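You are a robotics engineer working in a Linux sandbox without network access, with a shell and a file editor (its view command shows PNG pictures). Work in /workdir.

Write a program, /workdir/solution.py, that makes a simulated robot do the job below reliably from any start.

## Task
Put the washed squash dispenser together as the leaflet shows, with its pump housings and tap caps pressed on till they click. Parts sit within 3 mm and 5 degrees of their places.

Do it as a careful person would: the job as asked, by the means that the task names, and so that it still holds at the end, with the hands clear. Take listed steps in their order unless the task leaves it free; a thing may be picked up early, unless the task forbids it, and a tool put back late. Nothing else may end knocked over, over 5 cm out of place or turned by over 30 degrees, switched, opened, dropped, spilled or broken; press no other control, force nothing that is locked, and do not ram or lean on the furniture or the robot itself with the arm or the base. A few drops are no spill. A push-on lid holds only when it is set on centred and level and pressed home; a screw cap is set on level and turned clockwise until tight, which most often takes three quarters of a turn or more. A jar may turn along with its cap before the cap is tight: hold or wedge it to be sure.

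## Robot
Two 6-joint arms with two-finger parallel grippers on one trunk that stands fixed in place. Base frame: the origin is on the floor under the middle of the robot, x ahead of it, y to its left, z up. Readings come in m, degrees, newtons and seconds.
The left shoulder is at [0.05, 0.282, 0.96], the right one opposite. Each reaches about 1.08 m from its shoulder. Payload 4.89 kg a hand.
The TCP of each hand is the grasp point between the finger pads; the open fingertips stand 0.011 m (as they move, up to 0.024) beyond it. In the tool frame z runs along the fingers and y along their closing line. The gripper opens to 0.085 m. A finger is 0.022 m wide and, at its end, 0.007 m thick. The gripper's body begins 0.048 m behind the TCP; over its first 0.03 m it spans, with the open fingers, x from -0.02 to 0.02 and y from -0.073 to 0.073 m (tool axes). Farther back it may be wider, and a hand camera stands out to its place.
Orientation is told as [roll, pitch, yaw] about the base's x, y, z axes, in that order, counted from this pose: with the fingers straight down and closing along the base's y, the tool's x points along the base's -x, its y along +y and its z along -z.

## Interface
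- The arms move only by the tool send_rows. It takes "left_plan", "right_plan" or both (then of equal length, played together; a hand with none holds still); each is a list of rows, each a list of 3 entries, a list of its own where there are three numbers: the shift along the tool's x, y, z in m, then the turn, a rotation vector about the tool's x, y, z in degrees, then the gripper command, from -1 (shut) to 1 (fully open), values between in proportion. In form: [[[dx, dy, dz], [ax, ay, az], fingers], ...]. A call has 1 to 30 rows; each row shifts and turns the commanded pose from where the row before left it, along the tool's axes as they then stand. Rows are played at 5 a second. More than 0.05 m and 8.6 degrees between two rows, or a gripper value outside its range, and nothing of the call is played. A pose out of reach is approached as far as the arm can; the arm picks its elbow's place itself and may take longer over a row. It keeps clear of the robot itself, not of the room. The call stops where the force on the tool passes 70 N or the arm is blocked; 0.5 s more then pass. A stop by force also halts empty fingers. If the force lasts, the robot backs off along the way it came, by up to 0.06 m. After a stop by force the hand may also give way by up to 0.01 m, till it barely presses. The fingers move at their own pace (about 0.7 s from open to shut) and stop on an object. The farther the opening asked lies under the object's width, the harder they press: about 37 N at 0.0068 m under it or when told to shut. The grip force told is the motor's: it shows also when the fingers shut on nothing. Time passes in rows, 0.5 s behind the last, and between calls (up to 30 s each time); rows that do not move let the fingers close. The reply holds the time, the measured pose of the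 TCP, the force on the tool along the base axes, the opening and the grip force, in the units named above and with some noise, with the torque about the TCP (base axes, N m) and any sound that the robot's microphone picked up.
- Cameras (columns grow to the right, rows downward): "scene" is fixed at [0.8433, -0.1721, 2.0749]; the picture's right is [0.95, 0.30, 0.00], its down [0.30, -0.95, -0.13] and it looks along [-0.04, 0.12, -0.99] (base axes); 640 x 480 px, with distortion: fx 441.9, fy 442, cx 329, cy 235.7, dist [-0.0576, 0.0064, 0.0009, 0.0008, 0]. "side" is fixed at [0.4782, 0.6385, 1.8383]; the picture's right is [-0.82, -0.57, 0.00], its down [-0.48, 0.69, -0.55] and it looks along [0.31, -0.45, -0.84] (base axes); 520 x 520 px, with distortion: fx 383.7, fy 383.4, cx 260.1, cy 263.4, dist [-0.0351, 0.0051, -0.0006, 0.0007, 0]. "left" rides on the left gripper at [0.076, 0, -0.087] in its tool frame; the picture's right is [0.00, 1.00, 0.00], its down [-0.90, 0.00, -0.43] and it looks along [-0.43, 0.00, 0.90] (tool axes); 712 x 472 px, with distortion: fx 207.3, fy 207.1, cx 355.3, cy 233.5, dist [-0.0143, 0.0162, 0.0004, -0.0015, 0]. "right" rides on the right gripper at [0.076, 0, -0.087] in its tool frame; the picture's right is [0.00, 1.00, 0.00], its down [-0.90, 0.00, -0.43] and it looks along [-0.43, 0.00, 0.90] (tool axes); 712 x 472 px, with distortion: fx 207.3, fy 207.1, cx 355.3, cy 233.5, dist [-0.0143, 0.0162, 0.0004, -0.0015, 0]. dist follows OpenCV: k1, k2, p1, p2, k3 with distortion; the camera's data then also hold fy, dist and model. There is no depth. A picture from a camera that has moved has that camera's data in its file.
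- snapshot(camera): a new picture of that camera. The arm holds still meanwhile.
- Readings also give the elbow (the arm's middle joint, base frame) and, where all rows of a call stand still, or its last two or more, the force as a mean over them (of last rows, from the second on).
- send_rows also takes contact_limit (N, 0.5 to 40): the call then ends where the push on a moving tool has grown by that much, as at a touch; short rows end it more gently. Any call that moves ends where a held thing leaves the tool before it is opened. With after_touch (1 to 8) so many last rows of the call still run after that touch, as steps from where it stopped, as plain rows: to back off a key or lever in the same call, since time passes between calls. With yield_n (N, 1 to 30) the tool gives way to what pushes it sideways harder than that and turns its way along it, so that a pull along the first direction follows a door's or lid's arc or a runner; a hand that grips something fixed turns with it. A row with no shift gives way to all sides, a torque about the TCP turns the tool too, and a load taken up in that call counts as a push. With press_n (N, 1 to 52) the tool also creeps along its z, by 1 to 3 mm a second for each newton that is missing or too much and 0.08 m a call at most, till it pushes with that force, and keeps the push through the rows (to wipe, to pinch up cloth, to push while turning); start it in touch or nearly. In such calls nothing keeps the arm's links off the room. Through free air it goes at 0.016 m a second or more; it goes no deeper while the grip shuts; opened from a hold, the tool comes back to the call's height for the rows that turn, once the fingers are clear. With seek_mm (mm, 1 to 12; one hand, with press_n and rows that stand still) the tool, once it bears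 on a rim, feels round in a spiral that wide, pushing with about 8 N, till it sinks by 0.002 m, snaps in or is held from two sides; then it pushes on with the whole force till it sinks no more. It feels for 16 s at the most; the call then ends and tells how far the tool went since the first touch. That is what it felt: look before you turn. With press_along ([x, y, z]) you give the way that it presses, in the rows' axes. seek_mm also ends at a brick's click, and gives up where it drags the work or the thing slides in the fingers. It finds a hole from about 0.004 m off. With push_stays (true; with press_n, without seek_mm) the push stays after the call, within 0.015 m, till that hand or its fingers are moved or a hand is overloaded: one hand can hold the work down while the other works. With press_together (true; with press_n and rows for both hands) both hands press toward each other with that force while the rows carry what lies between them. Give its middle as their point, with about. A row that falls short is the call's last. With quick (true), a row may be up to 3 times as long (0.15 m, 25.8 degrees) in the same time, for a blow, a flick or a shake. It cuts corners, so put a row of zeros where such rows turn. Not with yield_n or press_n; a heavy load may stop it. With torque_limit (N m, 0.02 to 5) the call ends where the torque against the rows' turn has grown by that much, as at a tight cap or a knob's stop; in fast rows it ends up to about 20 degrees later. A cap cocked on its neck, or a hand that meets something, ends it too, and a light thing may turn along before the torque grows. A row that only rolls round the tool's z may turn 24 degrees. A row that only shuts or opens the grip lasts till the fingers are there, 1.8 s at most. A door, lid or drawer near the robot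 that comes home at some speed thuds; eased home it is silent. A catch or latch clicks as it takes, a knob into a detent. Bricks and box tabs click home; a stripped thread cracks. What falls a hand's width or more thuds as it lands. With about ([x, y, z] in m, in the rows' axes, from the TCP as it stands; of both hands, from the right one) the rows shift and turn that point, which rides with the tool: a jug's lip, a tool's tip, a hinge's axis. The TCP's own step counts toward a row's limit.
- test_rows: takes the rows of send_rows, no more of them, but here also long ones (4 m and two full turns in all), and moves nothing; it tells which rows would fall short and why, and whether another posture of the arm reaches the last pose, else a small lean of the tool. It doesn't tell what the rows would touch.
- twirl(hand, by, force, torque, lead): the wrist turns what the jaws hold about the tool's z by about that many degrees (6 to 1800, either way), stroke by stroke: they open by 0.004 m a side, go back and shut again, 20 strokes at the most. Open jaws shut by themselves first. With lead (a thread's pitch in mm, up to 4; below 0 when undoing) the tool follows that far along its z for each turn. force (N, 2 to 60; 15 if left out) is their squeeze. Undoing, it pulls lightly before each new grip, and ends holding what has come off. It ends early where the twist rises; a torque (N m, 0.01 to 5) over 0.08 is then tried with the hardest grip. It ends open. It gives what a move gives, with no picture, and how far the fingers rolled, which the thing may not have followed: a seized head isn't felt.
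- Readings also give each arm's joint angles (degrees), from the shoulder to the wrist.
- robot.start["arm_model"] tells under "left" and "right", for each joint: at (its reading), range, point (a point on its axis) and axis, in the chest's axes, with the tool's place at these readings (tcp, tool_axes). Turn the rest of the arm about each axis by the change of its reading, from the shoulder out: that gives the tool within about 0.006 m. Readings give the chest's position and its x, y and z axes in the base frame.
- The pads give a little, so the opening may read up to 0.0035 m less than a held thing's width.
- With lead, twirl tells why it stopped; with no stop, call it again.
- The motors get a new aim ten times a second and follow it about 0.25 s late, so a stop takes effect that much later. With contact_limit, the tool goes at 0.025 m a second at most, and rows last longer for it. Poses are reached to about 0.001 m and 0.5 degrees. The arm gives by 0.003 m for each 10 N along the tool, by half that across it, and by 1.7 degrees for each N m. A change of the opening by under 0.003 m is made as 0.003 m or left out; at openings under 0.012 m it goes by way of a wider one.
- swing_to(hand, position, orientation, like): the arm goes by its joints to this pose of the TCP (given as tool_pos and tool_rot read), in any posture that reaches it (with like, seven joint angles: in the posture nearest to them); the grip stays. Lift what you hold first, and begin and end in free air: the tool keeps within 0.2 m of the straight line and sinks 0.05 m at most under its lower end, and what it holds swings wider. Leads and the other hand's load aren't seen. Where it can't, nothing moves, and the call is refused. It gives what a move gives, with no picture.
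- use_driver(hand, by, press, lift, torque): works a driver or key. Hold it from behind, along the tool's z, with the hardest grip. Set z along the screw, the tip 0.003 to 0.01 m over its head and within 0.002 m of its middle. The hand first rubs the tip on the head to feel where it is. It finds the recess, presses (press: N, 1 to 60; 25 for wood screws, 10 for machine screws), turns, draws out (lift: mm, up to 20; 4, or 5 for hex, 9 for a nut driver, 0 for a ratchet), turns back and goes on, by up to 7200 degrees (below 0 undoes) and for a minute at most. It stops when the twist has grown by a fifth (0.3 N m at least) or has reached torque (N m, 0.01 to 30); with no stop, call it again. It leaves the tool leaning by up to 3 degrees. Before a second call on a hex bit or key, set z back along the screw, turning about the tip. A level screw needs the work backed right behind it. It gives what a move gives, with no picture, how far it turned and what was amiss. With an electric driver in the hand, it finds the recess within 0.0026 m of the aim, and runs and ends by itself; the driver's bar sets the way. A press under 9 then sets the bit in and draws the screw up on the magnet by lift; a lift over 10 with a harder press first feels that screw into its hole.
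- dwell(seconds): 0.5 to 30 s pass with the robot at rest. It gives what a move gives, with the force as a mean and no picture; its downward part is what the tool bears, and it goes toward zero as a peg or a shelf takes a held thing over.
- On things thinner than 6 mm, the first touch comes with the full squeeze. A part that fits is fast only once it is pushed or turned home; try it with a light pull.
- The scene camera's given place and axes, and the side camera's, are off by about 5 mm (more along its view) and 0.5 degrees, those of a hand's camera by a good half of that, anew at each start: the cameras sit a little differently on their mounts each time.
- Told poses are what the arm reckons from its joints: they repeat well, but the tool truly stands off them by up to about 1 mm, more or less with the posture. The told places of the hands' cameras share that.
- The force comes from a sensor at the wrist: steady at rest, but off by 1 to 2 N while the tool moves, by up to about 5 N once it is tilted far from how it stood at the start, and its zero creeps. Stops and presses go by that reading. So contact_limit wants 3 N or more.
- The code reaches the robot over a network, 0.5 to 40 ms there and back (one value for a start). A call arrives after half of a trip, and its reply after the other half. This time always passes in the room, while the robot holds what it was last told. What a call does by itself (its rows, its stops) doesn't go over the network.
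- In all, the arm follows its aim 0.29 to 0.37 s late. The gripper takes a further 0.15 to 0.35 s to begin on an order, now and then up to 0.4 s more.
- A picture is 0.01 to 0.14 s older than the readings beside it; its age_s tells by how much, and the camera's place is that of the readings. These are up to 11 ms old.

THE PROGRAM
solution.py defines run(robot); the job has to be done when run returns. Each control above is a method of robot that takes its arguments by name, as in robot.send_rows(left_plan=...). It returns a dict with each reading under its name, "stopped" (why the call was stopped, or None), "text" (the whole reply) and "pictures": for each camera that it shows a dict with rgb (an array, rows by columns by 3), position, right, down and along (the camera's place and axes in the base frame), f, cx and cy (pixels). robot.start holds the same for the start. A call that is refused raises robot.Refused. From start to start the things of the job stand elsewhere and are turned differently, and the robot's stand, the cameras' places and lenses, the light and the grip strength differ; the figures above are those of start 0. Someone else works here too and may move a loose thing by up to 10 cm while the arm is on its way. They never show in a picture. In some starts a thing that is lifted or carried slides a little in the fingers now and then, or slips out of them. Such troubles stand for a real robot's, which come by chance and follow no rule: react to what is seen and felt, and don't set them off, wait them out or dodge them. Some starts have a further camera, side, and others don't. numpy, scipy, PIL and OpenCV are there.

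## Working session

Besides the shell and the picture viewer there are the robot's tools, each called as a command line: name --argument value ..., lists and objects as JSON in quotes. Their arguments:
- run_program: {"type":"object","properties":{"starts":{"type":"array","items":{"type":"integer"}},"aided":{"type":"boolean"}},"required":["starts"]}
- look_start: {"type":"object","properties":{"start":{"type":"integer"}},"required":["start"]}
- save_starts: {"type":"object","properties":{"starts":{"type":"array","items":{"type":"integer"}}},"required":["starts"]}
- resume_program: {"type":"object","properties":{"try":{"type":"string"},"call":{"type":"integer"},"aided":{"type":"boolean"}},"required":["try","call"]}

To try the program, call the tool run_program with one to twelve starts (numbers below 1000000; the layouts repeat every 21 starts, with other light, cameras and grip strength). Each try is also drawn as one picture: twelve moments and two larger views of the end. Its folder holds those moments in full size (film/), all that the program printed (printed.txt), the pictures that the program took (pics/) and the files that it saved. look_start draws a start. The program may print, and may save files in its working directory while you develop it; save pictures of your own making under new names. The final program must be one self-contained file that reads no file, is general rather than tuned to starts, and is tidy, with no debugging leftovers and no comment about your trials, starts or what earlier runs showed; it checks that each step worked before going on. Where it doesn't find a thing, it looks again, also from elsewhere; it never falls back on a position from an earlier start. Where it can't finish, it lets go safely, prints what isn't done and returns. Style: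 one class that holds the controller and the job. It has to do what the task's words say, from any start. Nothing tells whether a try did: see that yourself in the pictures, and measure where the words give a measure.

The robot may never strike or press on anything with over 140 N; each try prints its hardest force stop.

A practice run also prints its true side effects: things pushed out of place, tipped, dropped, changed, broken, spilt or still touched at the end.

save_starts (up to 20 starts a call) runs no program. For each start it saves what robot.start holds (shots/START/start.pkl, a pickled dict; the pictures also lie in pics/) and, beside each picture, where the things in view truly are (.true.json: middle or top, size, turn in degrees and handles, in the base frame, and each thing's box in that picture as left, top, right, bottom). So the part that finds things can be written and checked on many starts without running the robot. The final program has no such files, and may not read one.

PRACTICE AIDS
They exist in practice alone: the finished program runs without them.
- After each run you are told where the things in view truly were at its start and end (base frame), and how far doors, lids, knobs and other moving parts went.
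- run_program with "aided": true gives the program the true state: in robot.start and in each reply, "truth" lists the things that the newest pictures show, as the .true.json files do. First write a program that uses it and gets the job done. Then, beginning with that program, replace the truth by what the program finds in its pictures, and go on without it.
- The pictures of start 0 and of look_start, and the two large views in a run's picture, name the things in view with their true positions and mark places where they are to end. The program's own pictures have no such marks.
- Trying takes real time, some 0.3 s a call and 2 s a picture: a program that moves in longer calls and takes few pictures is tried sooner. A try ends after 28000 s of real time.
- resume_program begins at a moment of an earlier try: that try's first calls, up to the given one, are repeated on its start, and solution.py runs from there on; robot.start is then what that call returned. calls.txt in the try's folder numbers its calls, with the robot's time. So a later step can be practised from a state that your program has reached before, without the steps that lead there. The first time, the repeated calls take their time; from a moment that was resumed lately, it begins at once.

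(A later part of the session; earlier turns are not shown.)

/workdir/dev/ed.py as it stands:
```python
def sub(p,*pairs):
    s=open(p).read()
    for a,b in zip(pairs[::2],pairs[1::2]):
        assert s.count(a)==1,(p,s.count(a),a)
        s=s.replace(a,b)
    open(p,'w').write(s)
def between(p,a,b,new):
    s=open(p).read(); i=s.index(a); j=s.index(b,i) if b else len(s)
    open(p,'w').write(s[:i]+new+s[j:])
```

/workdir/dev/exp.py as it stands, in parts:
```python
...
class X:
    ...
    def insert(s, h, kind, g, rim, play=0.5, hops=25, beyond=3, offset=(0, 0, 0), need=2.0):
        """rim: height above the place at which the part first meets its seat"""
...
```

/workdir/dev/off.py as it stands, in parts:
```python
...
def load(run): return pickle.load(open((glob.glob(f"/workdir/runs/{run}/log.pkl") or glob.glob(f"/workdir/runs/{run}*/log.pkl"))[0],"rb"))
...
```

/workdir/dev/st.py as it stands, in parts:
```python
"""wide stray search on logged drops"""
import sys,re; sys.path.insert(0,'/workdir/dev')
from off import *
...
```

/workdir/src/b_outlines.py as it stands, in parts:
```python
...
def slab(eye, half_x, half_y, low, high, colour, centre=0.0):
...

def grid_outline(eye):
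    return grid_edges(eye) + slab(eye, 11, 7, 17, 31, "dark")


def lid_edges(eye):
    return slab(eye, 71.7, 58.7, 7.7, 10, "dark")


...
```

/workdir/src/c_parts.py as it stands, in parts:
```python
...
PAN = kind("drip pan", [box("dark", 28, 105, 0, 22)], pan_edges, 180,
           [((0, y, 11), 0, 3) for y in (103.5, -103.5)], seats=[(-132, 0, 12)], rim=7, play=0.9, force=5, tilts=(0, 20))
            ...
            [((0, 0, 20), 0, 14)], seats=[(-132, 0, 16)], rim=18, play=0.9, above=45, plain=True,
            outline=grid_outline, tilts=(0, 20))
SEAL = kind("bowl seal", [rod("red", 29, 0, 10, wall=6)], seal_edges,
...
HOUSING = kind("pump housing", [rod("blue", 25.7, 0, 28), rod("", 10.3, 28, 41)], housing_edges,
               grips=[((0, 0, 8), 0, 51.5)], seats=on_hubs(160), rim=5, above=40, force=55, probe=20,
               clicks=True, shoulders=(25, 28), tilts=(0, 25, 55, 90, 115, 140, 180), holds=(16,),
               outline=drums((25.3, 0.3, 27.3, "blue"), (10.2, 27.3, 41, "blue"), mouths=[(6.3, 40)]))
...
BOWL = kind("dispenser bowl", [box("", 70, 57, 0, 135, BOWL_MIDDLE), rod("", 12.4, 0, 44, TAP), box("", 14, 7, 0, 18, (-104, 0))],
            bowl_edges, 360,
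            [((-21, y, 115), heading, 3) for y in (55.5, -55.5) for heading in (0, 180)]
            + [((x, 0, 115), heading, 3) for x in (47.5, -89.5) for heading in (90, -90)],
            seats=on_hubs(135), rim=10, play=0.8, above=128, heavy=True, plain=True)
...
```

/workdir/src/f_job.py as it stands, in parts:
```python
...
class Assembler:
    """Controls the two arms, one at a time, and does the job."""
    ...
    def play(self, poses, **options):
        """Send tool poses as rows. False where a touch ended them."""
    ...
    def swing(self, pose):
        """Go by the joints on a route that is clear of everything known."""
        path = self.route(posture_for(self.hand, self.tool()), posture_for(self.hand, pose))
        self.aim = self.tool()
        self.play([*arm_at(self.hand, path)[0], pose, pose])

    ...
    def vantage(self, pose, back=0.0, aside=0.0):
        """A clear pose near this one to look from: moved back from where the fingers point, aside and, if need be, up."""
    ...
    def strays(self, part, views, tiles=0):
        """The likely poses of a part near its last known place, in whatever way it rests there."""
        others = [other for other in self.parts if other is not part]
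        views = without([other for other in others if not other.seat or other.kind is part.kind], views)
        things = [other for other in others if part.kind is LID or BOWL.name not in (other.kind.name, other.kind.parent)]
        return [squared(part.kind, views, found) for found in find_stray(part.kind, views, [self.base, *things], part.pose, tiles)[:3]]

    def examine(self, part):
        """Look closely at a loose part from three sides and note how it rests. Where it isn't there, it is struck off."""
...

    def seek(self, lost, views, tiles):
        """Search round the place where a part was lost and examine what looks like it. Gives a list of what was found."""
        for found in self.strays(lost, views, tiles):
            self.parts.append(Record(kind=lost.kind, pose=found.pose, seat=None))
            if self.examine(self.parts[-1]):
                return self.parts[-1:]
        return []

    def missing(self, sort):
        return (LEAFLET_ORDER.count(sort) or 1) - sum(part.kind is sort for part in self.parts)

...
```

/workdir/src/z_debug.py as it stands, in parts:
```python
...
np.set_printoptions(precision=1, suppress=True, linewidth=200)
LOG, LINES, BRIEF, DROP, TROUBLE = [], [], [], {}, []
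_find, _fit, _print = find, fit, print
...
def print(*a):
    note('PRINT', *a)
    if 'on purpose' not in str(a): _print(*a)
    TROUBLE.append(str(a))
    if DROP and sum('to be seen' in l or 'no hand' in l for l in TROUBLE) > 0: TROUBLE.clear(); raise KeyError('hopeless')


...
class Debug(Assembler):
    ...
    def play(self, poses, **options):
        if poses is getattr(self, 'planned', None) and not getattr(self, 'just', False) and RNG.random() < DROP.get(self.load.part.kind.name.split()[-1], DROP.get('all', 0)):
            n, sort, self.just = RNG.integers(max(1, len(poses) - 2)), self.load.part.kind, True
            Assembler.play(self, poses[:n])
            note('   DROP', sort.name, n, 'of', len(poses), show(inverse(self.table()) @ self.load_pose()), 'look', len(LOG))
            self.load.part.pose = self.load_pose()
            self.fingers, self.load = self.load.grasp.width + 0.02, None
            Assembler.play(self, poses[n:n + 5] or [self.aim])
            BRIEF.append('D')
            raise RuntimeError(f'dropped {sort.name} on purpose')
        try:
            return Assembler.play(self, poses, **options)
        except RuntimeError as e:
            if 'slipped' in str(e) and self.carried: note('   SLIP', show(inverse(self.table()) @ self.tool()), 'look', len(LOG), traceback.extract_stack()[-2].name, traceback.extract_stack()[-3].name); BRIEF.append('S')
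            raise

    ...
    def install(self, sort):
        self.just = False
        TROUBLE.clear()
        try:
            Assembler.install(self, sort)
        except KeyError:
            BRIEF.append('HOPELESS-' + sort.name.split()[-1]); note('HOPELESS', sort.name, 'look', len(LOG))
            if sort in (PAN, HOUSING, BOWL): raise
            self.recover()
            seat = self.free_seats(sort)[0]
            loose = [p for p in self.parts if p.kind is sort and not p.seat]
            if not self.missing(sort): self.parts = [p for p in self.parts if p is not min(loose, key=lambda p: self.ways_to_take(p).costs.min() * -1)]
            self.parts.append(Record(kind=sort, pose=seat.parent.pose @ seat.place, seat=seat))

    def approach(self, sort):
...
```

```bash
cd /workdir && cat > /tmp/e7.py <<'EOF'
import sys; sys.path.insert(0,'/workdir/dev')
from ed import *
F='/workdir/src/f_job.py'; Z='/workdir/src/z_debug.py'; B='/workdir/src/b_outlines.py'; C='/workdir/src/c_parts.py'
between(B,'def grid_outline','def lid_edges','''def grid_top_edges(eye):
    return slab(eye, 23.5, 100.5, 17, 17, "steel")


''')
sub(C,'outline=grid_outline','outline=grid_top_edges')
between(F,'    def seek(self','    def missing(self','''    def seek(self, lost, views, tiles):
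        """Examine the place where a part was lost, then what looks like it round there. Gives a list of what was found."""
        for found in [lost, *self.strays(lost, views, tiles)]:
            self.parts.append(Record(kind=lost.kind, pose=found.pose, seat=None))
            if self.examine(self.parts[-1]):
                return self.parts[-1:]
        return []

''')
sub(Z,'''            n, sort, self.just = RNG.integers(max(1, len(poses) - 2)), self.load.part.kind, True
''','''            n, sort, self.just = RNG.integers(int(FROM * len(poses)), len(poses) + 1), self.load.part.kind, True
''','LOG, LINES, BRIEF, DROP, TROUBLE = [], [], [], {}, []','LOG, LINES, BRIEF, DROP, TROUBLE, FROM = [], [], [], {}, [], 0.5',
'''            Assembler.play(self, poses[:n])
''','''            Assembler.play(self, poses[:n])
            if n == len(poses): self.swing(self.vantage(self.aim, 0.045 * RNG.random(), sort.aside * RNG.uniform(-1, 1)))
''',
"sum('to be seen' in l or 'no hand' in l for l in TROUBLE) > 0","sum('to be seen' in l or 'no hand' in l for l in TROUBLE) > 0 and 'lost' not in TROUBLE",
"""            if sort in (PAN, HOUSING, BOWL): raise
""","""            if any(sort is other for other in (PAN, HOUSING, BOWL)): raise
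""",
"""            self.parts.append(Record(kind=sort, pose=seat.parent.pose @ seat.place, seat=seat))
""","""            self.parts.append(Record(kind=sort, pose=seat.parent.pose @ seat.place, seat=seat)); self.handled = None
""")
EOF
python3 /tmp/e7.py; ./build.sh; echo "DROP.update(all=0.25)" >> solution.py; cp -r src src_030; grep -n "RNG = " solution.py
```

```text
2044:    RNG = np.random.default_rng(int(np.asarray(robot.start['pictures']['scene']['rgb']).sum()) if 'scene' in robot.start.get('pictures', {}) else 0)
```

run_program --starts '[42,43,45,48,50,53,54,55,56,57,58,59]' --aided true

```text
start 42: the program ran to its end; ended at 2123 s after 1031 calls; force stops 0; side effects: none; picture: runs/030_start42/film.png
truly, at the start (base frame, m): drip pan middle [0.697, 0.001, 0.751], turned -89.0 degrees; drip grid middle [0.697, 0.286, 0.755], turned -88.0 degrees; bowl seal middle [0.74, 0.447, 0.745], turned 0.0 degrees; pump bush middle [0.749, -0.093, 0.747], turned -74.0 degrees; impeller middle [0.78, -0.327, 0.746], turned -125.0 degrees; spray tube middle [0.69, -0.357, 0.777], turned -67.0 degrees; dispenser bowl middle [0.983, 0.233, 0.808], turned -81.0 degrees; tap piston middle [0.655, -0.233, 0.762], turned -1.0 degrees; bowl lid middle [0.95, 0.413, 0.755], turned -146.0 degrees; bowl seal middle [0.784, 0.336, 0.745], turned 158.0 degrees; pump bush middle [0.779, -0.394, 0.747], turned -89.0 degrees; impeller middle [0.79, -0.464, 0.746], turned 54.0 degrees; spray tube middle [0.71, -0.403, 0.777], turned -67.0 degrees; dispenser bowl middle [0.951, -0.269, 0.808], turned -81.0 degrees; tap piston middle [0.709, -0.463, 0.762], turned -37.0 degrees; bowl lid middle [0.986, -0.453, 0.755], turned -76.0 degrees
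truly, at the end (base frame, m): drip pan middle [0.818, 0.0, 0.763], turned -90.0 degrees; drip grid middle [0.817, -0.001, 0.771], turned 90.0 degrees; bowl seal middle [0.95, -0.064, 0.88], turned -64.0 degrees; impeller middle [0.96, -0.022, 0.886], turned -148.0 degrees; spray tube middle [0.95, -0.064, 0.958], turned 113.0 degrees; dispenser bowl middle [0.891, 0.257, 0.797], turned -155.0 degrees; tap piston middle [0.655, -0.233, 0.762], turned -1.0 degrees; bowl lid middle [0.952, 0.414, 0.755], turned -145.0 degrees; bowl seal middle [0.95, 0.062, 0.88], turned 143.0 degrees; impeller middle [0.95, -0.063, 0.911], turned 74.0 degrees; spray tube middle [0.95, 0.063, 0.958], turned 108.0 degrees; dispenser bowl middle [0.73, 0.372, 0.808], turned 0.0 degrees; tap piston middle [0.709, -0.463, 0.762], turned -37.0 degrees; bowl lid middle [0.986, -0.453, 0.755], turned -76.0 degrees; pump housing middle [0.95, 0.063, 0.92], turned -122.0 degrees; tap cap middle [0.72, 0.142, 0.756], turned -97.0 degrees
trying again: the bowl seal slipped out of the fingers
trying again: the bowl seal is not between the fingers
trying again: the impeller slipped out of the fingers
trying again: no hand gets the impeller to its place
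~~~~~^^^^^^^^^^^^^^^^^^^^^^^^^^^^^^^^^^^^^^^^^^^^^^^^^^^^^^^^^^^^^^^^^^^^^^^^^^^
  File "solution.py", line 968, in stray_candidates
    yield Record(score=votes.max(), pose=shifted(pose, shifts[votes.argmax()]))
                       ^^^^^^^^^
AttributeError: 'float' object has no attribute 'max'

pan grid seal S D L seal bush bush D S impe D HOPELESS-impeller hous hous D L tube D L tube D 2091s

start 43: the program ran to its end; ended at 1517 s after 645 calls; force stops 0; side effects: none; picture: runs/030_start43/film.png
truly, at the start (base frame, m): drip pan middle [0.673, -0.039, 0.751], turned -90.0 degrees; drip grid middle [0.641, 0.301, 0.755], turned -88.0 degrees; bowl seal middle [0.778, 0.461, 0.745], turned -85.0 degrees; pump bush middle [0.639, -0.183, 0.747], turned 30.0 degrees; impeller middle [0.862, -0.373, 0.746], turned -60.0 degrees; spray tube middle [0.664, -0.334, 0.777], turned -113.0 degrees; dispenser bowl middle [0.879, 0.233, 0.808], turned -85.0 degrees; tap piston middle [0.725, -0.261, 0.762], turned -66.0 degrees; bowl lid middle [0.983, 0.433, 0.755], turned 35.0 degrees; bowl seal middle [0.67, 0.526, 0.745], turned -129.0 degrees; pump bush middle [0.62, -0.222, 0.747], turned 120.0 degrees; impeller middle [0.775, -0.33, 0.746], turned -154.0 degrees; spray tube middle [0.645, -0.381, 0.777], turned -113.0 degrees; dispenser bowl middle [1.044, -0.243, 0.808], turned 93.0 degrees; tap piston middle [0.658, -0.248, 0.762], turned 110.0 degrees; bowl lid middle [0.909, -0.522, 0.755], turned -169.0 degrees
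truly, at the end (base frame, m): drip pan middle [0.768, 0.0, 0.763], turned -90.0 degrees; drip grid middle [0.745, 0.278, 0.756], turned 98.0 degrees; bowl seal middle [0.778, 0.461, 0.745], turned -85.0 degrees; pump bush middle [0.639, -0.183, 0.747], turned 30.0 degrees; impeller middle [0.862, -0.373, 0.746], turned -60.0 degrees; spray tube middle [0.664, -0.334, 0.777], turned -113.0 degrees; dispenser bowl middle [0.908, 0.245, 0.808], turned -86.0 degrees; tap piston middle [0.725, -0.261, 0.762], turned -66.0 degrees; bowl lid middle [0.983, 0.433, 0.755], turned 35.0 degrees; bowl seal middle [0.67, 0.526, 0.745], turned -129.0 degrees; pump bush middle [0.62, -0.222, 0.747], turned 120.0 degrees; impeller middle [0.775, -0.33, 0.746], turned -154.0 degrees; spray tube middle [0.645, -0.381, 0.777], turned -113.0 degrees; dispenser bowl middle [1.044, -0.243, 0.808], turned 93.0 degrees; tap piston middle [0.658, -0.248, 0.762], turned 110.0 degrees; bowl lid middle [0.909, -0.522, 0.755], turned -169.0 degrees
trying again: the drip pan isn't where it was
trying again: the drip grid is not between the fingers
trying again: the drip grid is not between the fingers
trying again: the drip grid is not between the fingers
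trying again: the drip grid is not between the fingers
trying again: the drip grid is not between the fingers
trying again: the drip grid is not between the fingers
trying again: the drip grid is not between the fingers
trying again: the drip grid is not between the fingers
trying again: the drip grid is not between the fingers
trying again: the drip grid is not between the fingers
trying again: the drip grid is not between the fingers
trying again: the drip grid is not between the fingers
trying again: the drip grid is not between the fingers
trying again: the drip grid is not between the fingers
trying again: the drip grid is not between the fingers
stopped: the drip grid couldn't be fitted; not done: drip grid, bowl seal, bowl seal, pump bush, pump bush, impeller, impeller, pump housing, pump housing, spray tube, spray tube, dispenser bowl, dispenser bowl, tap piston, tap piston, tap cap, tap cap, bowl lid, bowl lid
pan D L L L L L L L L L L L L L L L 1251s

start 45: the program ran to its end; ended at 159 s after 57 calls; force stops 0; side effects: none; picture: runs/030_start45/film.png
truly, at the start (base frame, m): drip pan middle [0.641, -0.023, 0.751], turned -96.0 degrees; drip grid middle [0.639, 0.297, 0.755], turned -97.0 degrees; bowl seal middle [0.771, 0.531, 0.745], turned -137.0 degrees; pump bush middle [0.62, -0.257, 0.747], turned -80.0 degrees; impeller middle [0.827, -0.274, 0.746], turned -177.0 degrees; spray tube middle [0.641, -0.366, 0.777], turned -96.0 degrees; dispenser bowl middle [0.913, 0.234, 0.808], turned -81.0 degrees; tap piston middle [0.7, -0.456, 0.762], turned 67.0 degrees; bowl lid middle [0.983, 0.422, 0.755], turned 24.0 degrees; bowl seal middle [0.788, 0.381, 0.745], turned -61.0 degrees; pump bush middle [0.69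, -0.25, 0.747], turned 37.0 degrees; impeller middle [0.751, -0.287, 0.746], turned -154.0 degrees; spray tube middle [0.636, -0.415, 0.777], turned -96.0 degrees; dispenser bowl middle [0.957, -0.25, 0.808], turned 9.0 degrees; tap piston middle [0.83, -0.321, 0.762], turned -157.0 degrees; bowl lid middle [0.82, -0.496, 0.755], turned 178.0 degrees
truly, at the end (base frame, m): drip pan middle [0.757, -0.005, 0.77], turned -91.0 degrees; drip grid middle [0.639, 0.297, 0.755], turned -97.0 degrees; bowl seal middle [0.771, 0.531, 0.745], turned -137.0 degrees; pump bush middle [0.62, -0.257, 0.747], turned -80.0 degrees; impeller middle [0.827, -0.274, 0.746], turned -177.0 degrees; spray tube middle [0.641, -0.366, 0.777], turned -96.0 degrees; dispenser bowl middle [0.913, 0.234, 0.808], turned -81.0 degrees; tap piston middle [0.7, -0.456, 0.762], turned 67.0 degrees; bowl lid middle [0.983, 0.422, 0.755], turned 24.0 degrees; bowl seal middle [0.788, 0.381, 0.745], turned -61.0 degrees; pump bush middle [0.69, -0.25, 0.747], turned 37.0 degrees; impeller middle [0.751, -0.287, 0.746], turned -154.0 degrees; spray tube middle [0.636, -0.415, 0.777], turned -96.0 degrees; dispenser bowl middle [0.957, -0.25, 0.808], turned 9.0 degrees; tap piston middle [0.83, -0.321, 0.762], turned -157.0 degrees; bowl lid middle [0.82, -0.496, 0.755], turned 178.0 degrees
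trying again: no hand gets the drip pan to its place
('to be seen' in l or 'no hand' in l for l in TROUBLE) > 0 and 'lost' not in TROUBLE: TROUBLE.clear(); raise KeyError('hopeless')
                                                                                                                          ^^^^^^^^^^^^^^^^^^^^^^^^^^
KeyError: 'hopeless'

D HOPELESS-pan 195s

start 48: the program ran to its end; ended at 398 s after 154 calls; force stops 0; side effects: none; picture: runs/030_start48/film.png
truly, at the start (base frame, m): drip pan middle [0.658, 0.014, 0.751], turned -93.0 degrees; drip grid middle [0.644, 0.251, 0.755], turned -81.0 degrees; bowl seal middle [0.688, 0.499, 0.745], turned 7.0 degrees; pump bush middle [0.595, 0.094, 0.747], turned 178.0 degrees; impeller middle [0.821, -0.262, 0.746], turned -170.0 degrees; spray tube middle [0.677, -0.419, 0.777], turned -98.0 degrees; dispenser bowl middle [0.859, 0.276, 0.808], turned 169.0 degrees; tap piston middle [0.746, -0.356, 0.762], turned -65.0 degrees; bowl lid middle [0.907, 0.478, 0.755], turned 111.0 degrees; bowl seal middle [1.043, 0.28, 0.745], turned 145.0 degrees; pump bush middle [0.63, -0.12, 0.747], turned -35.0 degrees; impeller middle [0.675, -0.287, 0.746], turned 155.0 degrees; spray tube middle [0.67, -0.468, 0.777], turned -98.0 degrees; dispenser bowl middle [0.981, -0.217, 0.808], turned -93.0 degrees; tap piston middle [0.628, -0.246, 0.762], turned -165.0 degrees; bowl lid middle [0.976, -0.391, 0.755], turned 174.0 degrees
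truly, at the end (base frame, m): drip pan middle [0.769, 0.0, 0.763], turned -90.0 degrees; drip grid middle [0.644, 0.251, 0.755], turned -81.0 degrees; bowl seal middle [0.688, 0.499, 0.745], turned 7.0 degrees; pump bush middle [0.595, 0.094, 0.747], turned 178.0 degrees; impeller middle [0.821, -0.262, 0.746], turned -170.0 degrees; spray tube middle [0.677, -0.419, 0.777], turned -98.0 degrees; dispenser bowl middle [0.859, 0.276, 0.808], turned 169.0 degrees; tap piston middle [0.746, -0.356, 0.762], turned -65.0 degrees; bowl lid middle [0.907, 0.478, 0.755], turned 111.0 degrees; bowl seal middle [1.043, 0.28, 0.745], turned 145.0 degrees; impeller middle [0.675, -0.287, 0.746], turned 155.0 degrees; spray tube middle [0.67, -0.468, 0.777], turned -98.0 degrees; dispenser bowl middle [0.981, -0.217, 0.808], turned -93.0 degrees; tap piston middle [0.628, -0.246, 0.762], turned -165.0 degrees; bowl lid middle [0.976, -0.391, 0.755], turned 174.0 degrees; pump housing middle [0.729, 0.202, 0.76], turned -88.0 degrees
~~~~~^^^^^^^^^^^^^^^^^^^^^^^^^^^^^^^^^^^^^^^^^^^^^^^^^^^^^^^^^^^^^^^^^^^^^^^^^^^
  File "solution.py", line 968, in stray_candidates
    yield Record(score=votes.max(), pose=shifted(pose, shifts[votes.argmax()]))
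                       ^^^^^^^^^
AttributeError: 'float' object has no attribute 'max'

D 538s

start 50: the program ran to its end; ended at 145 s after 56 calls; force stops 0; side effects: none; picture: runs/030_start50/film.png
truly, at the start (base frame, m): drip pan middle [0.668, 0.044, 0.751], turned -85.0 degrees; drip grid middle [0.651, 0.348, 0.755], turned -84.0 degrees; bowl seal middle [0.771, 0.537, 0.745], turned 5.0 degrees; pump bush middle [0.77, -0.301, 0.747], turned 177.0 degrees; impeller middle [0.656, -0.256, 0.746], turned 7.0 degrees; spray tube middle [0.652, -0.345, 0.777], turned -89.0 degrees; dispenser bowl middle [0.921, 0.289, 0.808], turned -84.0 degrees; tap piston middle [0.632, -0.159, 0.762], turned -34.0 degrees; bowl lid middle [0.93, 0.518, 0.755], turned 27.0 degrees; bowl seal middle [0.755, 0.37, 0.745], turned -91.0 degrees; pump bush middle [0.707, -0.45, 0.747], turned -117.0 degrees; impeller middle [1.038, -0.322, 0.746], turned -52.0 degrees; spray tube middle [0.654, -0.395, 0.777], turned -89.0 degrees; dispenser bowl middle [0.914, -0.174, 0.808], turned -97.0 degrees; tap piston middle [0.846, -0.281, 0.762], turned 38.0 degrees; bowl lid middle [0.831, -0.419, 0.755], turned 70.0 degrees
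truly, at the end (base frame, m): drip pan middle [0.71, 0.029, 0.761], turned -90.0 degrees; drip grid middle [0.651, 0.348, 0.755], turned -84.0 degrees; bowl seal middle [0.771, 0.537, 0.745], turned 5.0 degrees; pump bush middle [0.77, -0.301, 0.747], turned 177.0 degrees; impeller middle [0.656, -0.256, 0.746], turned 7.0 degrees; spray tube middle [0.652, -0.345, 0.777], turned -89.0 degrees; dispenser bowl middle [0.921, 0.289, 0.808], turned -84.0 degrees; tap piston middle [0.632, -0.159, 0.762], turned -34.0 degrees; bowl lid middle [0.93, 0.518, 0.755], turned 27.0 degrees; bowl seal middle [0.755, 0.37, 0.745], turned -91.0 degrees; pump bush middle [0.707, -0.45, 0.747], turned -117.0 degrees; impeller middle [1.038, -0.322, 0.746], turned -52.0 degrees; spray tube middle [0.654, -0.395, 0.777], turned -89.0 degrees; dispenser bowl middle [0.914, -0.174, 0.808], turned -97.0 degrees; tap piston middle [0.846, -0.281, 0.762], turned 38.0 degrees; bowl lid middle [0.831, -0.419, 0.755], turned 70.0 degrees
trying again: no hand gets the drip pan to its place
('to be seen' in l or 'no hand' in l for l in TROUBLE) > 0 and 'lost' not in TROUBLE: TROUBLE.clear(); raise KeyError('hopeless')
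                                                                                                                          ^^^^^^^^^^^^^^^^^^^^^^^^^^
KeyError: 'hopeless'

D HOPELESS-pan 215s

start 53: the program ran to its end; ended at 2186 s after 1098 calls; force stops 1, the hardest at 70 N; side effects: none; picture: runs/030_start53/film.png
truly, at the start (base frame, m): drip pan middle [0.65, -0.039, 0.751], turned 108.0 degrees; drip grid middle [0.648, 0.281, 0.755], turned -86.0 degrees; bowl seal middle [0.828, 0.532, 0.745], turned 150.0 degrees; pump bush middle [0.746, -0.541, 0.747], turned -18.0 degrees; impeller middle [0.728, -0.204, 0.746], turned 151.0 degrees; spray tube middle [0.641, -0.307, 0.777], turned -89.0 degrees; dispenser bowl middle [0.87, 0.23, 0.808], turned -90.0 degrees; tap piston middle [0.772, -0.343, 0.762], turned -143.0 degrees; bowl lid middle [0.987, 0.437, 0.755], turned 165.0 degrees; bowl seal middle [0.661, 0.451, 0.745], turned 128.0 degrees; pump bush middle [0.835, -0.348, 0.747], turned -146.0 degrees; impeller middle [0.771, -0.396, 0.746], turned -56.0 degrees; spray tube middle [0.641, -0.357, 0.777], turned -89.0 degrees; dispenser bowl middle [0.993, -0.243, 0.808], turned -92.0 degrees; tap piston middle [0.737, -0.458, 0.762], turned 77.0 degrees; bowl lid middle [0.982, -0.451, 0.755], turned -141.0 degrees
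truly, at the end (base frame, m): drip pan middle [0.768, -0.001, 0.763], turned -90.0 degrees; drip grid middle [0.768, 0.0, 0.771], turned 90.0 degrees; bowl seal middle [0.901, -0.063, 0.88], turned 95.0 degrees; impeller middle [0.9, -0.063, 0.911], turned 154.0 degrees; spray tube middle [0.841, -0.194, 0.772], turned -74.0 degrees; dispenser bowl middle [0.856, 0.063, 0.942], turned -90.0 degrees; tap piston middle [0.772, -0.063, 0.909], turned -122.0 degrees; bowl lid middle [0.88, 0.064, 1.018], turned 90.0 degrees; bowl seal middle [0.901, 0.063, 0.88], turned 95.0 degrees; impeller middle [0.9, 0.063, 0.911], turned 16.0 degrees; dispenser bowl middle [0.855, -0.063, 0.942], turned -90.0 degrees; tap piston middle [0.773, 0.063, 0.909], turned 114.0 degrees; bowl lid middle [0.879, -0.064, 1.018], turned -90.0 degrees; pump housing middle [0.9, 0.063, 0.92], turned 44.0 degrees; tap cap middle [0.773, 0.064, 0.928], turned 12.0 degrees; pump housing middle [0.9, -0.063, 0.92], turned -153.0 degrees
trying again: the arm was stopped: stopped in row 3 (left hand): the force on the tool passed its limit at 70 N (the readings are from after the stop); the commanded pose is now the measured one
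trying again: no hand gets the spray tube to its place
trying again: the dispenser bowl slipped out of the fingers
trying again: the tap cap slipped out of the fingers
solution.py:1772: UserWarning: Gimbal lock detected. Setting third angle to zero since it is not possible to uniquely determine all angles.
  in_order = self.examine(way.part)
pan D grid seal seal D L bush bush impe impe hous hous D HOPELESS-tube tube S bowl bowl pist pist cap S L L D L cap lid D lid 2330s

start 54: the program ran to its end; ended at 150 s after 57 calls; force stops 0; side effects: none; picture: runs/030_start54/film.png
truly, at the start (base frame, m): drip pan middle [0.653, 0.017, 0.751], turned -85.0 degrees; drip grid middle [0.625, 0.32, 0.755], turned 96.0 degrees; bowl seal middle [0.682, 0.518, 0.745], turned -24.0 degrees; pump bush middle [0.826, -0.407, 0.747], turned -60.0 degrees; impeller middle [0.783, -0.348, 0.746], turned 162.0 degrees; spray tube middle [0.633, -0.378, 0.777], turned -88.0 degrees; dispenser bowl middle [0.924, 0.249, 0.808], turned -102.0 degrees; tap piston middle [0.707, -0.481, 0.762], turned 16.0 degrees; bowl lid middle [0.914, 0.476, 0.755], turned -166.0 degrees; bowl seal middle [0.722, 0.376, 0.745], turned -149.0 degrees; pump bush middle [0.771, -0.232, 0.747], turned 149.0 degrees; impeller middle [0.755, -0.548, 0.746], turned 124.0 degrees; spray tube middle [0.634, -0.428, 0.777], turned -88.0 degrees; dispenser bowl middle [0.988, -0.232, 0.808], turned 97.0 degrees; tap piston middle [0.638, -0.265, 0.762], turned 119.0 degrees; bowl lid middle [0.953, -0.461, 0.755], turned -108.0 degrees
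truly, at the end (base frame, m): drip pan middle [0.706, 0.005, 0.76], turned -90.0 degrees; drip grid middle [0.625, 0.32, 0.755], turned 96.0 degrees; bowl seal middle [0.682, 0.518, 0.745], turned -24.0 degrees; pump bush middle [0.826, -0.407, 0.747], turned -60.0 degrees; impeller middle [0.783, -0.348, 0.746], turned 162.0 degrees; spray tube middle [0.633, -0.378, 0.777], turned -88.0 degrees; dispenser bowl middle [0.924, 0.249, 0.808], turned -102.0 degrees; tap piston middle [0.707, -0.481, 0.762], turned 16.0 degrees; bowl lid middle [0.914, 0.476, 0.755], turned -166.0 degrees; bowl seal middle [0.722, 0.376, 0.745], turned -149.0 degrees; pump bush middle [0.771, -0.232, 0.747], turned 149.0 degrees; impeller middle [0.755, -0.548, 0.746], turned 124.0 degrees; spray tube middle [0.634, -0.428, 0.777], turned -88.0 degrees; dispenser bowl middle [0.988, -0.232, 0.808], turned 97.0 degrees; tap piston middle [0.638, -0.265, 0.762], turned 119.0 degrees; bowl lid middle [0.953, -0.461, 0.755], turned -108.0 degrees
trying again: no hand gets the drip pan to its place
('to be seen' in l or 'no hand' in l for l in TROUBLE) > 0 and 'lost' not in TROUBLE: TROUBLE.clear(); raise KeyError('hopeless')
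                                                                                                                          ^^^^^^^^^^^^^^^^^^^^^^^^^^
KeyError: 'hopeless'

D HOPELESS-pan 207s

start 55: the program ran to its end; ended at 3313 s after 1597 calls; force stops 1, the hardest at 78 N; side effects: none; picture: runs/030_start55/film.png
truly, at the start (base frame, m): drip pan middle [0.677, 0.062, 0.751], turned -94.0 degrees; drip grid middle [0.645, 0.516, 0.755], turned -78.0 degrees; bowl seal middle [0.746, 0.464, 0.745], turned -96.0 degrees; pump bush middle [0.655, -0.152, 0.747], turned 164.0 degrees; impeller middle [0.713, -0.213, 0.746], turned -153.0 degrees; spray tube middle [0.642, -0.333, 0.777], turned -92.0 degrees; dispenser bowl middle [0.889, 0.297, 0.808], turned 69.0 degrees; tap piston middle [0.677, -0.282, 0.762], turned -159.0 degrees; bowl lid middle [0.9, 0.513, 0.755], turned -97.0 degrees; bowl seal middle [0.75, 0.598, 0.745], turned -12.0 degrees; pump bush middle [0.864, -0.331, 0.747], turned 43.0 degrees; impeller middle [0.67, -0.466, 0.746], turned 31.0 degrees; spray tube middle [0.64, -0.383, 0.777], turned -92.0 degrees; dispenser bowl middle [0.875, -0.204, 0.808], turned -91.0 degrees; tap piston middle [0.635, -0.089, 0.762], turned 110.0 degrees; bowl lid middle [1.011, -0.449, 0.755], turned 55.0 degrees
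truly, at the end (base frame, m): drip pan middle [0.768, 0.053, 0.763], turned 89.0 degrees; drip grid middle [0.768, 0.052, 0.771], turned 90.0 degrees; bowl seal middle [0.902, 0.114, 0.88], turned 132.0 degrees; pump bush middle [0.898, -0.012, 0.912], turned 168.0 degrees; impeller middle [0.898, -0.012, 0.911], turned -134.0 degrees; spray tube middle [0.899, -0.012, 0.958], turned -65.0 degrees; dispenser bowl middle [0.858, 0.114, 0.942], turned -90.0 degrees; tap piston middle [0.775, 0.114, 0.909], turned -153.0 degrees; bowl lid middle [0.9, 0.513, 0.755], turned -97.0 degrees; bowl seal middle [0.899, -0.012, 0.88], turned -56.0 degrees; pump bush middle [0.901, 0.114, 0.912], turned 73.0 degrees; impeller middle [0.901, 0.114, 0.911], turned -95.0 degrees; spray tube middle [0.901, 0.114, 0.958], turned -49.0 degrees; dispenser bowl middle [0.855, -0.011, 0.942], turned -91.0 degrees; tap piston middle [0.772, -0.009, 0.909], turned 120.0 degrees; bowl lid middle [1.025, -0.342, 0.756], turned -141.0 degrees
trying again: the fingers missed the bowl seal
trying again: something is in the way to the bowl seal
trying again: the arm was stopped: stopped in row 14 (left hand): the force on the tool passed its limit at 78 N (the readings are from after the stop); the commanded pose is now the measured one
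trying again: the bowl lid is not between the fingers
trying again: something is in the way to the bowl lid
trying again: the bowl lid is not between the fingers
trying again: something is in the way to the bowl lid
trying again: the bowl lid is not between the fingers
trying again: the bowl lid is not between the fingers
trying again: the bowl lid is not between the fingers
trying again: the bowl lid is not between the fingers
trying again: the bowl lid is not between the fingers
trying again: the bowl lid is not between the fingers
trying again: something is in the way to the bowl lid
trying again: the bowl lid is not between the fingers
trying again: the bowl lid is not between the fingers
trying again: the bowl lid is not between the fingers
trying again: the bowl lid is not between the fingers
stopped: the bowl lid couldn't be fitted; not done: bowl lid, bowl lid
pan grid D L L L L seal seal bush bush impe impe hous D hous tube tube bowl bowl pist D L pist cap cap D L L L L L L L L L L L L L L L 3339s

start 56: the program ran to its end; ended at 1102 s after 577 calls; force stops 0; side effects: none; picture: runs/030_start56/film.png
truly, at the start (base frame, m): drip pan middle [0.569, -0.352, 0.751], turned -143.0 degrees; drip grid middle [0.765, -0.13, 0.755], turned -132.0 degrees; bowl seal middle [1.001, -0.1, 0.745], turned 95.0 degrees; pump bush middle [0.395, -0.533, 0.747], turned 175.0 degrees; impeller middle [0.321, -0.564, 0.746], turned -3.0 degrees; spray tube middle [0.292, -0.681, 0.777], turned -124.0 degrees; dispenser bowl middle [0.925, -0.39, 0.808], turned -132.0 degrees; tap piston middle [0.237, -0.651, 0.762], turned 113.0 degrees; bowl lid middle [1.058, -0.264, 0.755], turned 11.0 degrees; bowl seal middle [0.91, -0.169,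 0.745], turned -165.0 degrees; pump bush middle [0.333, -0.818, 0.747], turned -9.0 degrees; impeller middle [0.355, -0.75, 0.746], turned 47.0 degrees; spray tube middle [0.265, -0.723, 0.777], turned -124.0 degrees; dispenser bowl middle [0.579, -0.688, 0.808], turned -136.0 degrees; tap piston middle [0.411, -0.572, 0.762], turned 94.0 degrees; bowl lid middle [0.464, -0.797, 0.755], turned -129.0 degrees
truly, at the end (base frame, m): drip pan middle [0.649, -0.437, 0.763], turned -135.0 degrees; drip grid middle [0.598, -0.365, 0.755], turned -139.0 degrees; bowl seal middle [1.001, -0.1, 0.745], turned 95.0 degrees; pump bush middle [0.395, -0.533, 0.747], turned 175.0 degrees; impeller middle [0.321, -0.564, 0.746], turned -3.0 degrees; spray tube middle [0.292, -0.681, 0.777], turned -124.0 degrees; dispenser bowl middle [0.925, -0.39, 0.808], turned -132.0 degrees; tap piston middle [0.237, -0.651, 0.762], turned 113.0 degrees; bowl lid middle [1.058, -0.264, 0.755], turned 11.0 degrees; bowl seal middle [0.91, -0.169, 0.745], turned -165.0 degrees; pump bush middle [0.333, -0.818, 0.747], turned -9.0 degrees; impeller middle [0.355, -0.75, 0.746], turned 47.0 degrees; spray tube middle [0.265, -0.723, 0.777], turned -124.0 degrees; dispenser bowl middle [0.579, -0.688, 0.808], turned -136.0 degrees; tap piston middle [0.411, -0.572, 0.762], turned 94.0 degrees; bowl lid middle [0.464, -0.797, 0.755], turned -129.0 degrees
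trying again: the drip pan is not between the fingers
trying again: the drip grid is not between the fingers
trying again: the drip grid is not between the fingers
trying again: the drip grid is not between the fingers
trying again: the drip grid is not between the fingers
trying again: the drip grid is not between the fingers
trying again: the drip grid is not between the fingers
trying again: the drip grid is not between the fingers
trying again: the drip grid is not between the fingers
trying again: the drip grid is not between the fingers
trying again: the drip grid is not between the fingers
trying again: the drip grid is not between the fingers
trying again: the drip grid is not between the fingers
trying again: the drip grid is not between the fingers
trying again: the drip grid is not between the fingers
trying again: the drip grid is not between the fingers
stopped: the drip grid couldn't be fitted; not done: drip grid, bowl seal, bowl seal, pump bush, pump bush, impeller, impeller, pump housing, pump housing, spray tube, spray tube, dispenser bowl, dispenser bowl, tap piston, tap piston, tap cap, tap cap, bowl lid, bowl lid
pan D L L L L L L L L L L L L L L L 1007s

start 57: the program ran to its end; ended at 1438 s after 688 calls; force stops 0; side effects: none; picture: runs/030_start57/film.png
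truly, at the start (base frame, m): drip pan middle [0.663, 0.003, 0.751], turned 96.0 degrees; drip grid middle [0.631, 0.333, 0.755], turned -87.0 degrees; bowl seal middle [0.738, 0.516, 0.745], turned -130.0 degrees; pump bush middle [0.742, -0.257, 0.747], turned -100.0 degrees; impeller middle [0.822, -0.412, 0.746], turned 96.0 degrees; spray tube middle [0.668, -0.388, 0.777], turned -96.0 degrees; dispenser bowl middle [0.906, 0.228, 0.808], turned -95.0 degrees; tap piston middle [0.596, -0.035, 0.762], turned 106.0 degrees; bowl lid middle [0.97, 0.408, 0.755], turned -166.0 degrees; bowl seal middle [0.786, 0.356, 0.745], turned 59.0 degrees; pump bush middle [0.697, -0.135, 0.747], turned 170.0 degrees; impeller middle [0.817, -0.294, 0.746], turned -114.0 degrees; spray tube middle [0.663, -0.438, 0.777], turned -96.0 degrees; dispenser bowl middle [0.971, -0.228, 0.808], turned -90.0 degrees; tap piston middle [0.695, -0.319, 0.762], turned -33.0 degrees; bowl lid middle [1.049, -0.423, 0.755], turned -62.0 degrees
truly, at the end (base frame, m): drip pan middle [0.768, 0.0, 0.763], turned 90.0 degrees; drip grid middle [0.768, 0.0, 0.771], turned -90.0 degrees; bowl seal middle [0.9, -0.063, 0.88], turned -179.0 degrees; pump bush middle [0.678, 0.559, 0.747], turned -139.0 degrees; impeller middle [0.822, -0.412, 0.746], turned 96.0 degrees; spray tube middle [0.668, -0.388, 0.777], turned -96.0 degrees; dispenser bowl middle [0.906, 0.228, 0.808], turned -95.0 degrees; tap piston middle [0.596, -0.035, 0.762], turned 106.0 degrees; bowl lid middle [0.97, 0.408, 0.755], turned -166.0 degrees; bowl seal middle [0.9, 0.063, 0.88], turned 34.0 degrees; impeller middle [0.678, 0.559, 0.756], turned 133.0 degrees; dispenser bowl middle [0.971, -0.228, 0.808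], turned -90.0 degrees; tap piston middle [0.695, -0.319, 0.762], turned -33.0 degrees; bowl lid middle [1.049, -0.423, 0.755], turned -62.0 degrees; pump housing middle [0.731, 0.205, 0.76], turned -39.0 degrees; tap cap middle [0.643, 0.164, 0.756], turned -79.0 degrees
trying again: the drip grid is not between the fingers
trying again: the impeller can't be set down there
trying again: the impeller can't be set down there
trying again: the impeller can't be set down there
trying again: the impeller can't be set down there
trying again: the impeller can't be set down there
trying again: the impeller can't be set down there
trying again: the impeller can't be set down there
trying again: the impeller can't be set down there
trying again: the impeller can't be set down there
trying again: the impeller can't be set down there
trying again: the impeller can't be set down there
trying again: the impeller can't be set down there
stopped: the impeller couldn't be fitted; not done: impeller, impeller, pump housing, pump housing, spray tube, spray tube, dispenser bowl, dispenser bowl, tap piston, tap piston, tap cap, tap cap, bowl lid, bowl lid
pan L D grid2 seal seal D L bush D L bush D L L L L 1374s

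start 58: the program ran to its end; ended at 2212 s after 1096 calls; force stops 0; side effects: sd button0 on the floor; picture: runs/030_start58/film.png
truly, at the start (base frame, m): drip pan middle [0.653, -0.058, 0.751], turned -86.0 degrees; drip grid middle [0.641, 0.242, 0.755], turned -96.0 degrees; bowl seal middle [0.779, 0.433, 0.745], turned -83.0 degrees; pump bush middle [0.672, -0.3, 0.747], turned -33.0 degrees; impeller middle [0.757, -0.479, 0.746], turned -153.0 degrees; spray tube middle [0.666, -0.444, 0.777], turned -91.0 degrees; dispenser bowl middle [0.893, 0.17, 0.808], turned -95.0 degrees; tap piston middle [0.646, -0.545, 0.762], turned 46.0 degrees; bowl lid middle [0.91, 0.35, 0.755], turned 12.0 degrees; bowl seal middle [0.739, 0.321, 0.745], turned -70.0 degrees; pump bush middle [0.834, -0.333, 0.747], turned -75.0 degrees; impeller middle [0.739, -0.362, 0.746], turned 145.0 degrees; spray tube middle [0.665, -0.494, 0.777], turned -91.0 degrees; dispenser bowl middle [0.992, -0.313, 0.808], turned 64.0 degrees; tap piston middle [0.607, -0.296, 0.762], turned -6.0 degrees; bowl lid middle [0.989, -0.535, 0.755], turned -117.0 degrees
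truly, at the end (base frame, m): drip pan middle [0.769, -0.05, 0.763], turned -90.0 degrees; drip grid middle [0.768, -0.05, 0.771], turned 90.0 degrees; bowl seal middle [0.901, -0.113, 0.88], turned -124.0 degrees; impeller middle [0.9, -0.113, 0.911], turned -117.0 degrees; spray tube middle [0.9, -0.113, 0.958], turned -57.0 degrees; dispenser bowl middle [0.855, 0.012, 0.942], turned -90.0 degrees; tap piston middle [0.772, 0.012, 0.909], turned 87.0 degrees; bowl lid middle [0.879, 0.012, 1.018], turned 90.0 degrees; bowl seal middle [0.9, 0.013, 0.88], turned -89.0 degrees; impeller middle [0.9, 0.013, 0.911], turned 97.0 degrees; spray tube middle [0.9, 0.013, 0.958], turned -32.0 degrees; dispenser bowl middle [0.855, -0.113, 0.942], turned -91.0 degrees; tap piston middle [0.772, -0.112, 0.909], turned 6.0 degrees; bowl lid middle [0.879, -0.114, 1.018], turned -91.0 degrees; pump housing middle [0.9, 0.013, 0.92], turned -118.0 degrees; tap cap middle [1.236, 1.073, 0.017], turned 150.0 degrees
trying again: the drip grid isn't where it was
trying again: the tap cap is not to be seen
pan grid seal seal bush bush D L impe impe D hous D hous tube tube bowl bowl pist pist D HOPELESS-cap cap D lid lid 2436s

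start 59: the program ran to its end; ended at 149 s after 56 calls; force stops 0; side effects: none; picture: runs/030_start59/film.png
truly, at the start (base frame, m): drip pan middle [0.665, 0.002, 0.751], turned -89.0 degrees; drip grid middle [0.656, 0.33, 0.755], turned -87.0 degrees; bowl seal middle [0.703, 0.509, 0.745], turned 170.0 degrees; pump bush middle [0.605, 0.098, 0.747], turned -122.0 degrees; impeller middle [0.726, -0.3, 0.746], turned 121.0 degrees; spray tube middle [0.675, -0.374, 0.777], turned -113.0 degrees; dispenser bowl middle [0.895, 0.254, 0.808], turned -94.0 degrees; tap piston middle [0.758, -0.204, 0.762], turned 3.0 degrees; bowl lid middle [0.896, 0.448, 0.755], turned -178.0 degrees; bowl seal middle [0.77, 0.387, 0.745], turned -36.0 degrees; pump bush middle [0.604, -0.034, 0.747], turned 49.0 degrees; impeller middle [0.751, -0.491, 0.746], turned -173.0 degrees; spray tube middle [0.656, -0.42, 0.777], turned -113.0 degrees; dispenser bowl middle [0.909, -0.225, 0.808], turned -84.0 degrees; tap piston middle [0.878, -0.404, 0.762], turned 104.0 degrees; bowl lid middle [1.012, -0.417, 0.755], turned -29.0 degrees
truly, at the end (base frame, m): drip pan middle [0.752, -0.001, 0.768], turned -91.0 degrees; drip grid middle [0.656, 0.33, 0.755], turned -87.0 degrees; bowl seal middle [0.703, 0.509, 0.745], turned 170.0 degrees; pump bush middle [0.605, 0.098, 0.747], turned -122.0 degrees; impeller middle [0.726, -0.3, 0.746], turned 121.0 degrees; spray tube middle [0.675, -0.374, 0.777], turned -113.0 degrees; dispenser bowl middle [0.895, 0.254, 0.808], turned -94.0 degrees; tap piston middle [0.758, -0.204, 0.762], turned 3.0 degrees; bowl lid middle [0.896, 0.448, 0.755], turned -178.0 degrees; bowl seal middle [0.77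, 0.387, 0.745], turned -36.0 degrees; pump bush middle [0.604, -0.034, 0.747], turned 49.0 degrees; impeller middle [0.751, -0.491, 0.746], turned -173.0 degrees; spray tube middle [0.656, -0.42, 0.777], turned -113.0 degrees; dispenser bowl middle [0.909, -0.225, 0.808], turned -84.0 degrees; tap piston middle [0.878, -0.404, 0.762], turned 104.0 degrees; bowl lid middle [1.012, -0.417, 0.755], turned -29.0 degrees
trying again: no hand gets the drip pan to its place
('to be seen' in l or 'no hand' in l for l in TROUBLE) > 0 and 'lost' not in TROUBLE: TROUBLE.clear(); raise KeyError('hopeless')
                                                                                                                          ^^^^^^^^^^^^^^^^^^^^^^^^^^
KeyError: 'hopeless'

D HOPELESS-pan 222s
```

```bash
cd /workdir; diff -rq src src_030; f() { grep -v "   find\|   look [0-9]* $\|   route" runs/030_start$1/notes.txt | cut -c1-200; }; for s in 45 50 54 59; do echo "#### $s"; f $s | grep -A12 DROP | head -12; done
```

```text
#### 45
   DROP drip pan 5 of 6 [-154.3 -7.9 46.2] [-0.4 0.3 -0.4] look 10
PRINT trying again: dropped drip pan on purpose
   strays drip pan 1 11s 0.22 [-138.9   -9.1   37.8] t24 | 0.14 [-138.7   48.4   38.2] t25 | 0.12 [-139.4  -66.6   38. ] t24
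   examine drip pan [-154.4 -8.2 46.2] [-0.4 0.3 -0.3] look 18
   strays drip pan 0 5s 0.32 [-140.4   -9.8   37.1] t13 | 0.04 [-87.3  23.  139.8] t16
   examined True [-142.9 -9.9 26.4] [-0.5 13.4 -0.1] tilt 13 truth-est [-2.8  5.2 -7.1] tilt 0
PRINT trying again: no hand gets the drip pan to its place
HOPELESS drip pan look 21
Traceback (most recent call last):
  File "solution.py", line 1768, in install
    way = self.approach(sort)
  File "solution.py", line 1960, in approach
#### 50
   DROP drip pan 4 of 4 [-175.8 -18.2 45.9] [-0.1 -0.3 0. ] look 10
PRINT trying again: dropped drip pan on purpose
   TILTED 10 ['drip pan [710.  29. 761.] tilt 22 yaw -90.0']
   strays drip pan 1 15s 0.32 [-188.9  -21.6   22.3] t20 | 0.16 [-12.2 -64.3 181. ] t12 | 0.12 [ -64.9 -137.3  184.5] t20
   examine drip pan [-175.9 -19.1 45.9] [-0.1 -0.3 0.2] look 18
   strays drip pan 0 2s 0.38 [-133.8    0.    11.3] t0 | 0.35 [-191.3  -21.2   11.2] t0 | 0.06 [-202.6  -79.8   11. ] t0
   examined True [-133.8 0.  0.3] [ -0. -0. -180.] tilt 0 truth-est [-57.1 -21.7   9.7] tilt 22
PRINT trying again: no hand gets the drip pan to its place
HOPELESS drip pan look 21
Traceback (most recent call last):
  File "solution.py", line 1768, in install
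    way = self.approach(sort)
#### 54
   DROP drip pan 3 of 5 [-174.8 10.9 47.8] [-0.5 -0.1 -0.1] look 10
PRINT trying again: dropped drip pan on purpose
   TILTED 10 ['drip pan [706.   5. 760.] tilt 20 yaw -90.0']
   examine drip pan [-190.  3.8 1. ] [ 0. 0. -0.4] look 18
   strays drip pan 0 3s 0.41 [-141.1    3.8   39.6] t27 | 0.02 [-220.4  -57.    51.3] t15
   examined True [-136.1 3.8 29.8] [ -0.2 27.2 180. ] tilt 27 truth-est [-53.4   0.6 -19.5] tilt 20
PRINT trying again: no hand gets the drip pan to its place
HOPELESS drip pan look 21
Traceback (most recent call last):
  File "solution.py", line 1768, in install
    way = self.approach(sort)
  File "solution.py", line 1960, in approach
#### 59
   DROP drip pan 3 of 5 [-171.5 1.2 47.7] [-0.3 0.3 -0.5] look 10
PRINT trying again: dropped drip pan on purpose
   TILTED 10 ['drip pan [752.  -1. 768.] tilt 10 yaw -91.0']
   strays drip pan 1 13s 0.20 [-146.7   -3.8   29.9] t2 | 0.17 [-70.7  20.8 141.7] t2 | 0.16 [-143.2   64.5   45.2] t23
   examine drip pan [-171.8 0.7 47.7] [-0.3 0.3 -0.2] look 18
   strays drip pan 0 2s 0.39 [-145.3   15.7   63.2] t17 | 0.06 [-203.5  -69.6   29.3] t9
   examined True [-147.1 13.2 52.6] [-14.3 8.4 -5.3] tilt 17 truth-est [ -3.6 -16.4 -35.2] tilt 10
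PRINT trying again: no hand gets the drip pan to its place
HOPELESS drip pan look 21
Traceback (most recent call last):
  File "solution.py", line 1768, in install
    way = self.approach(sort)
```

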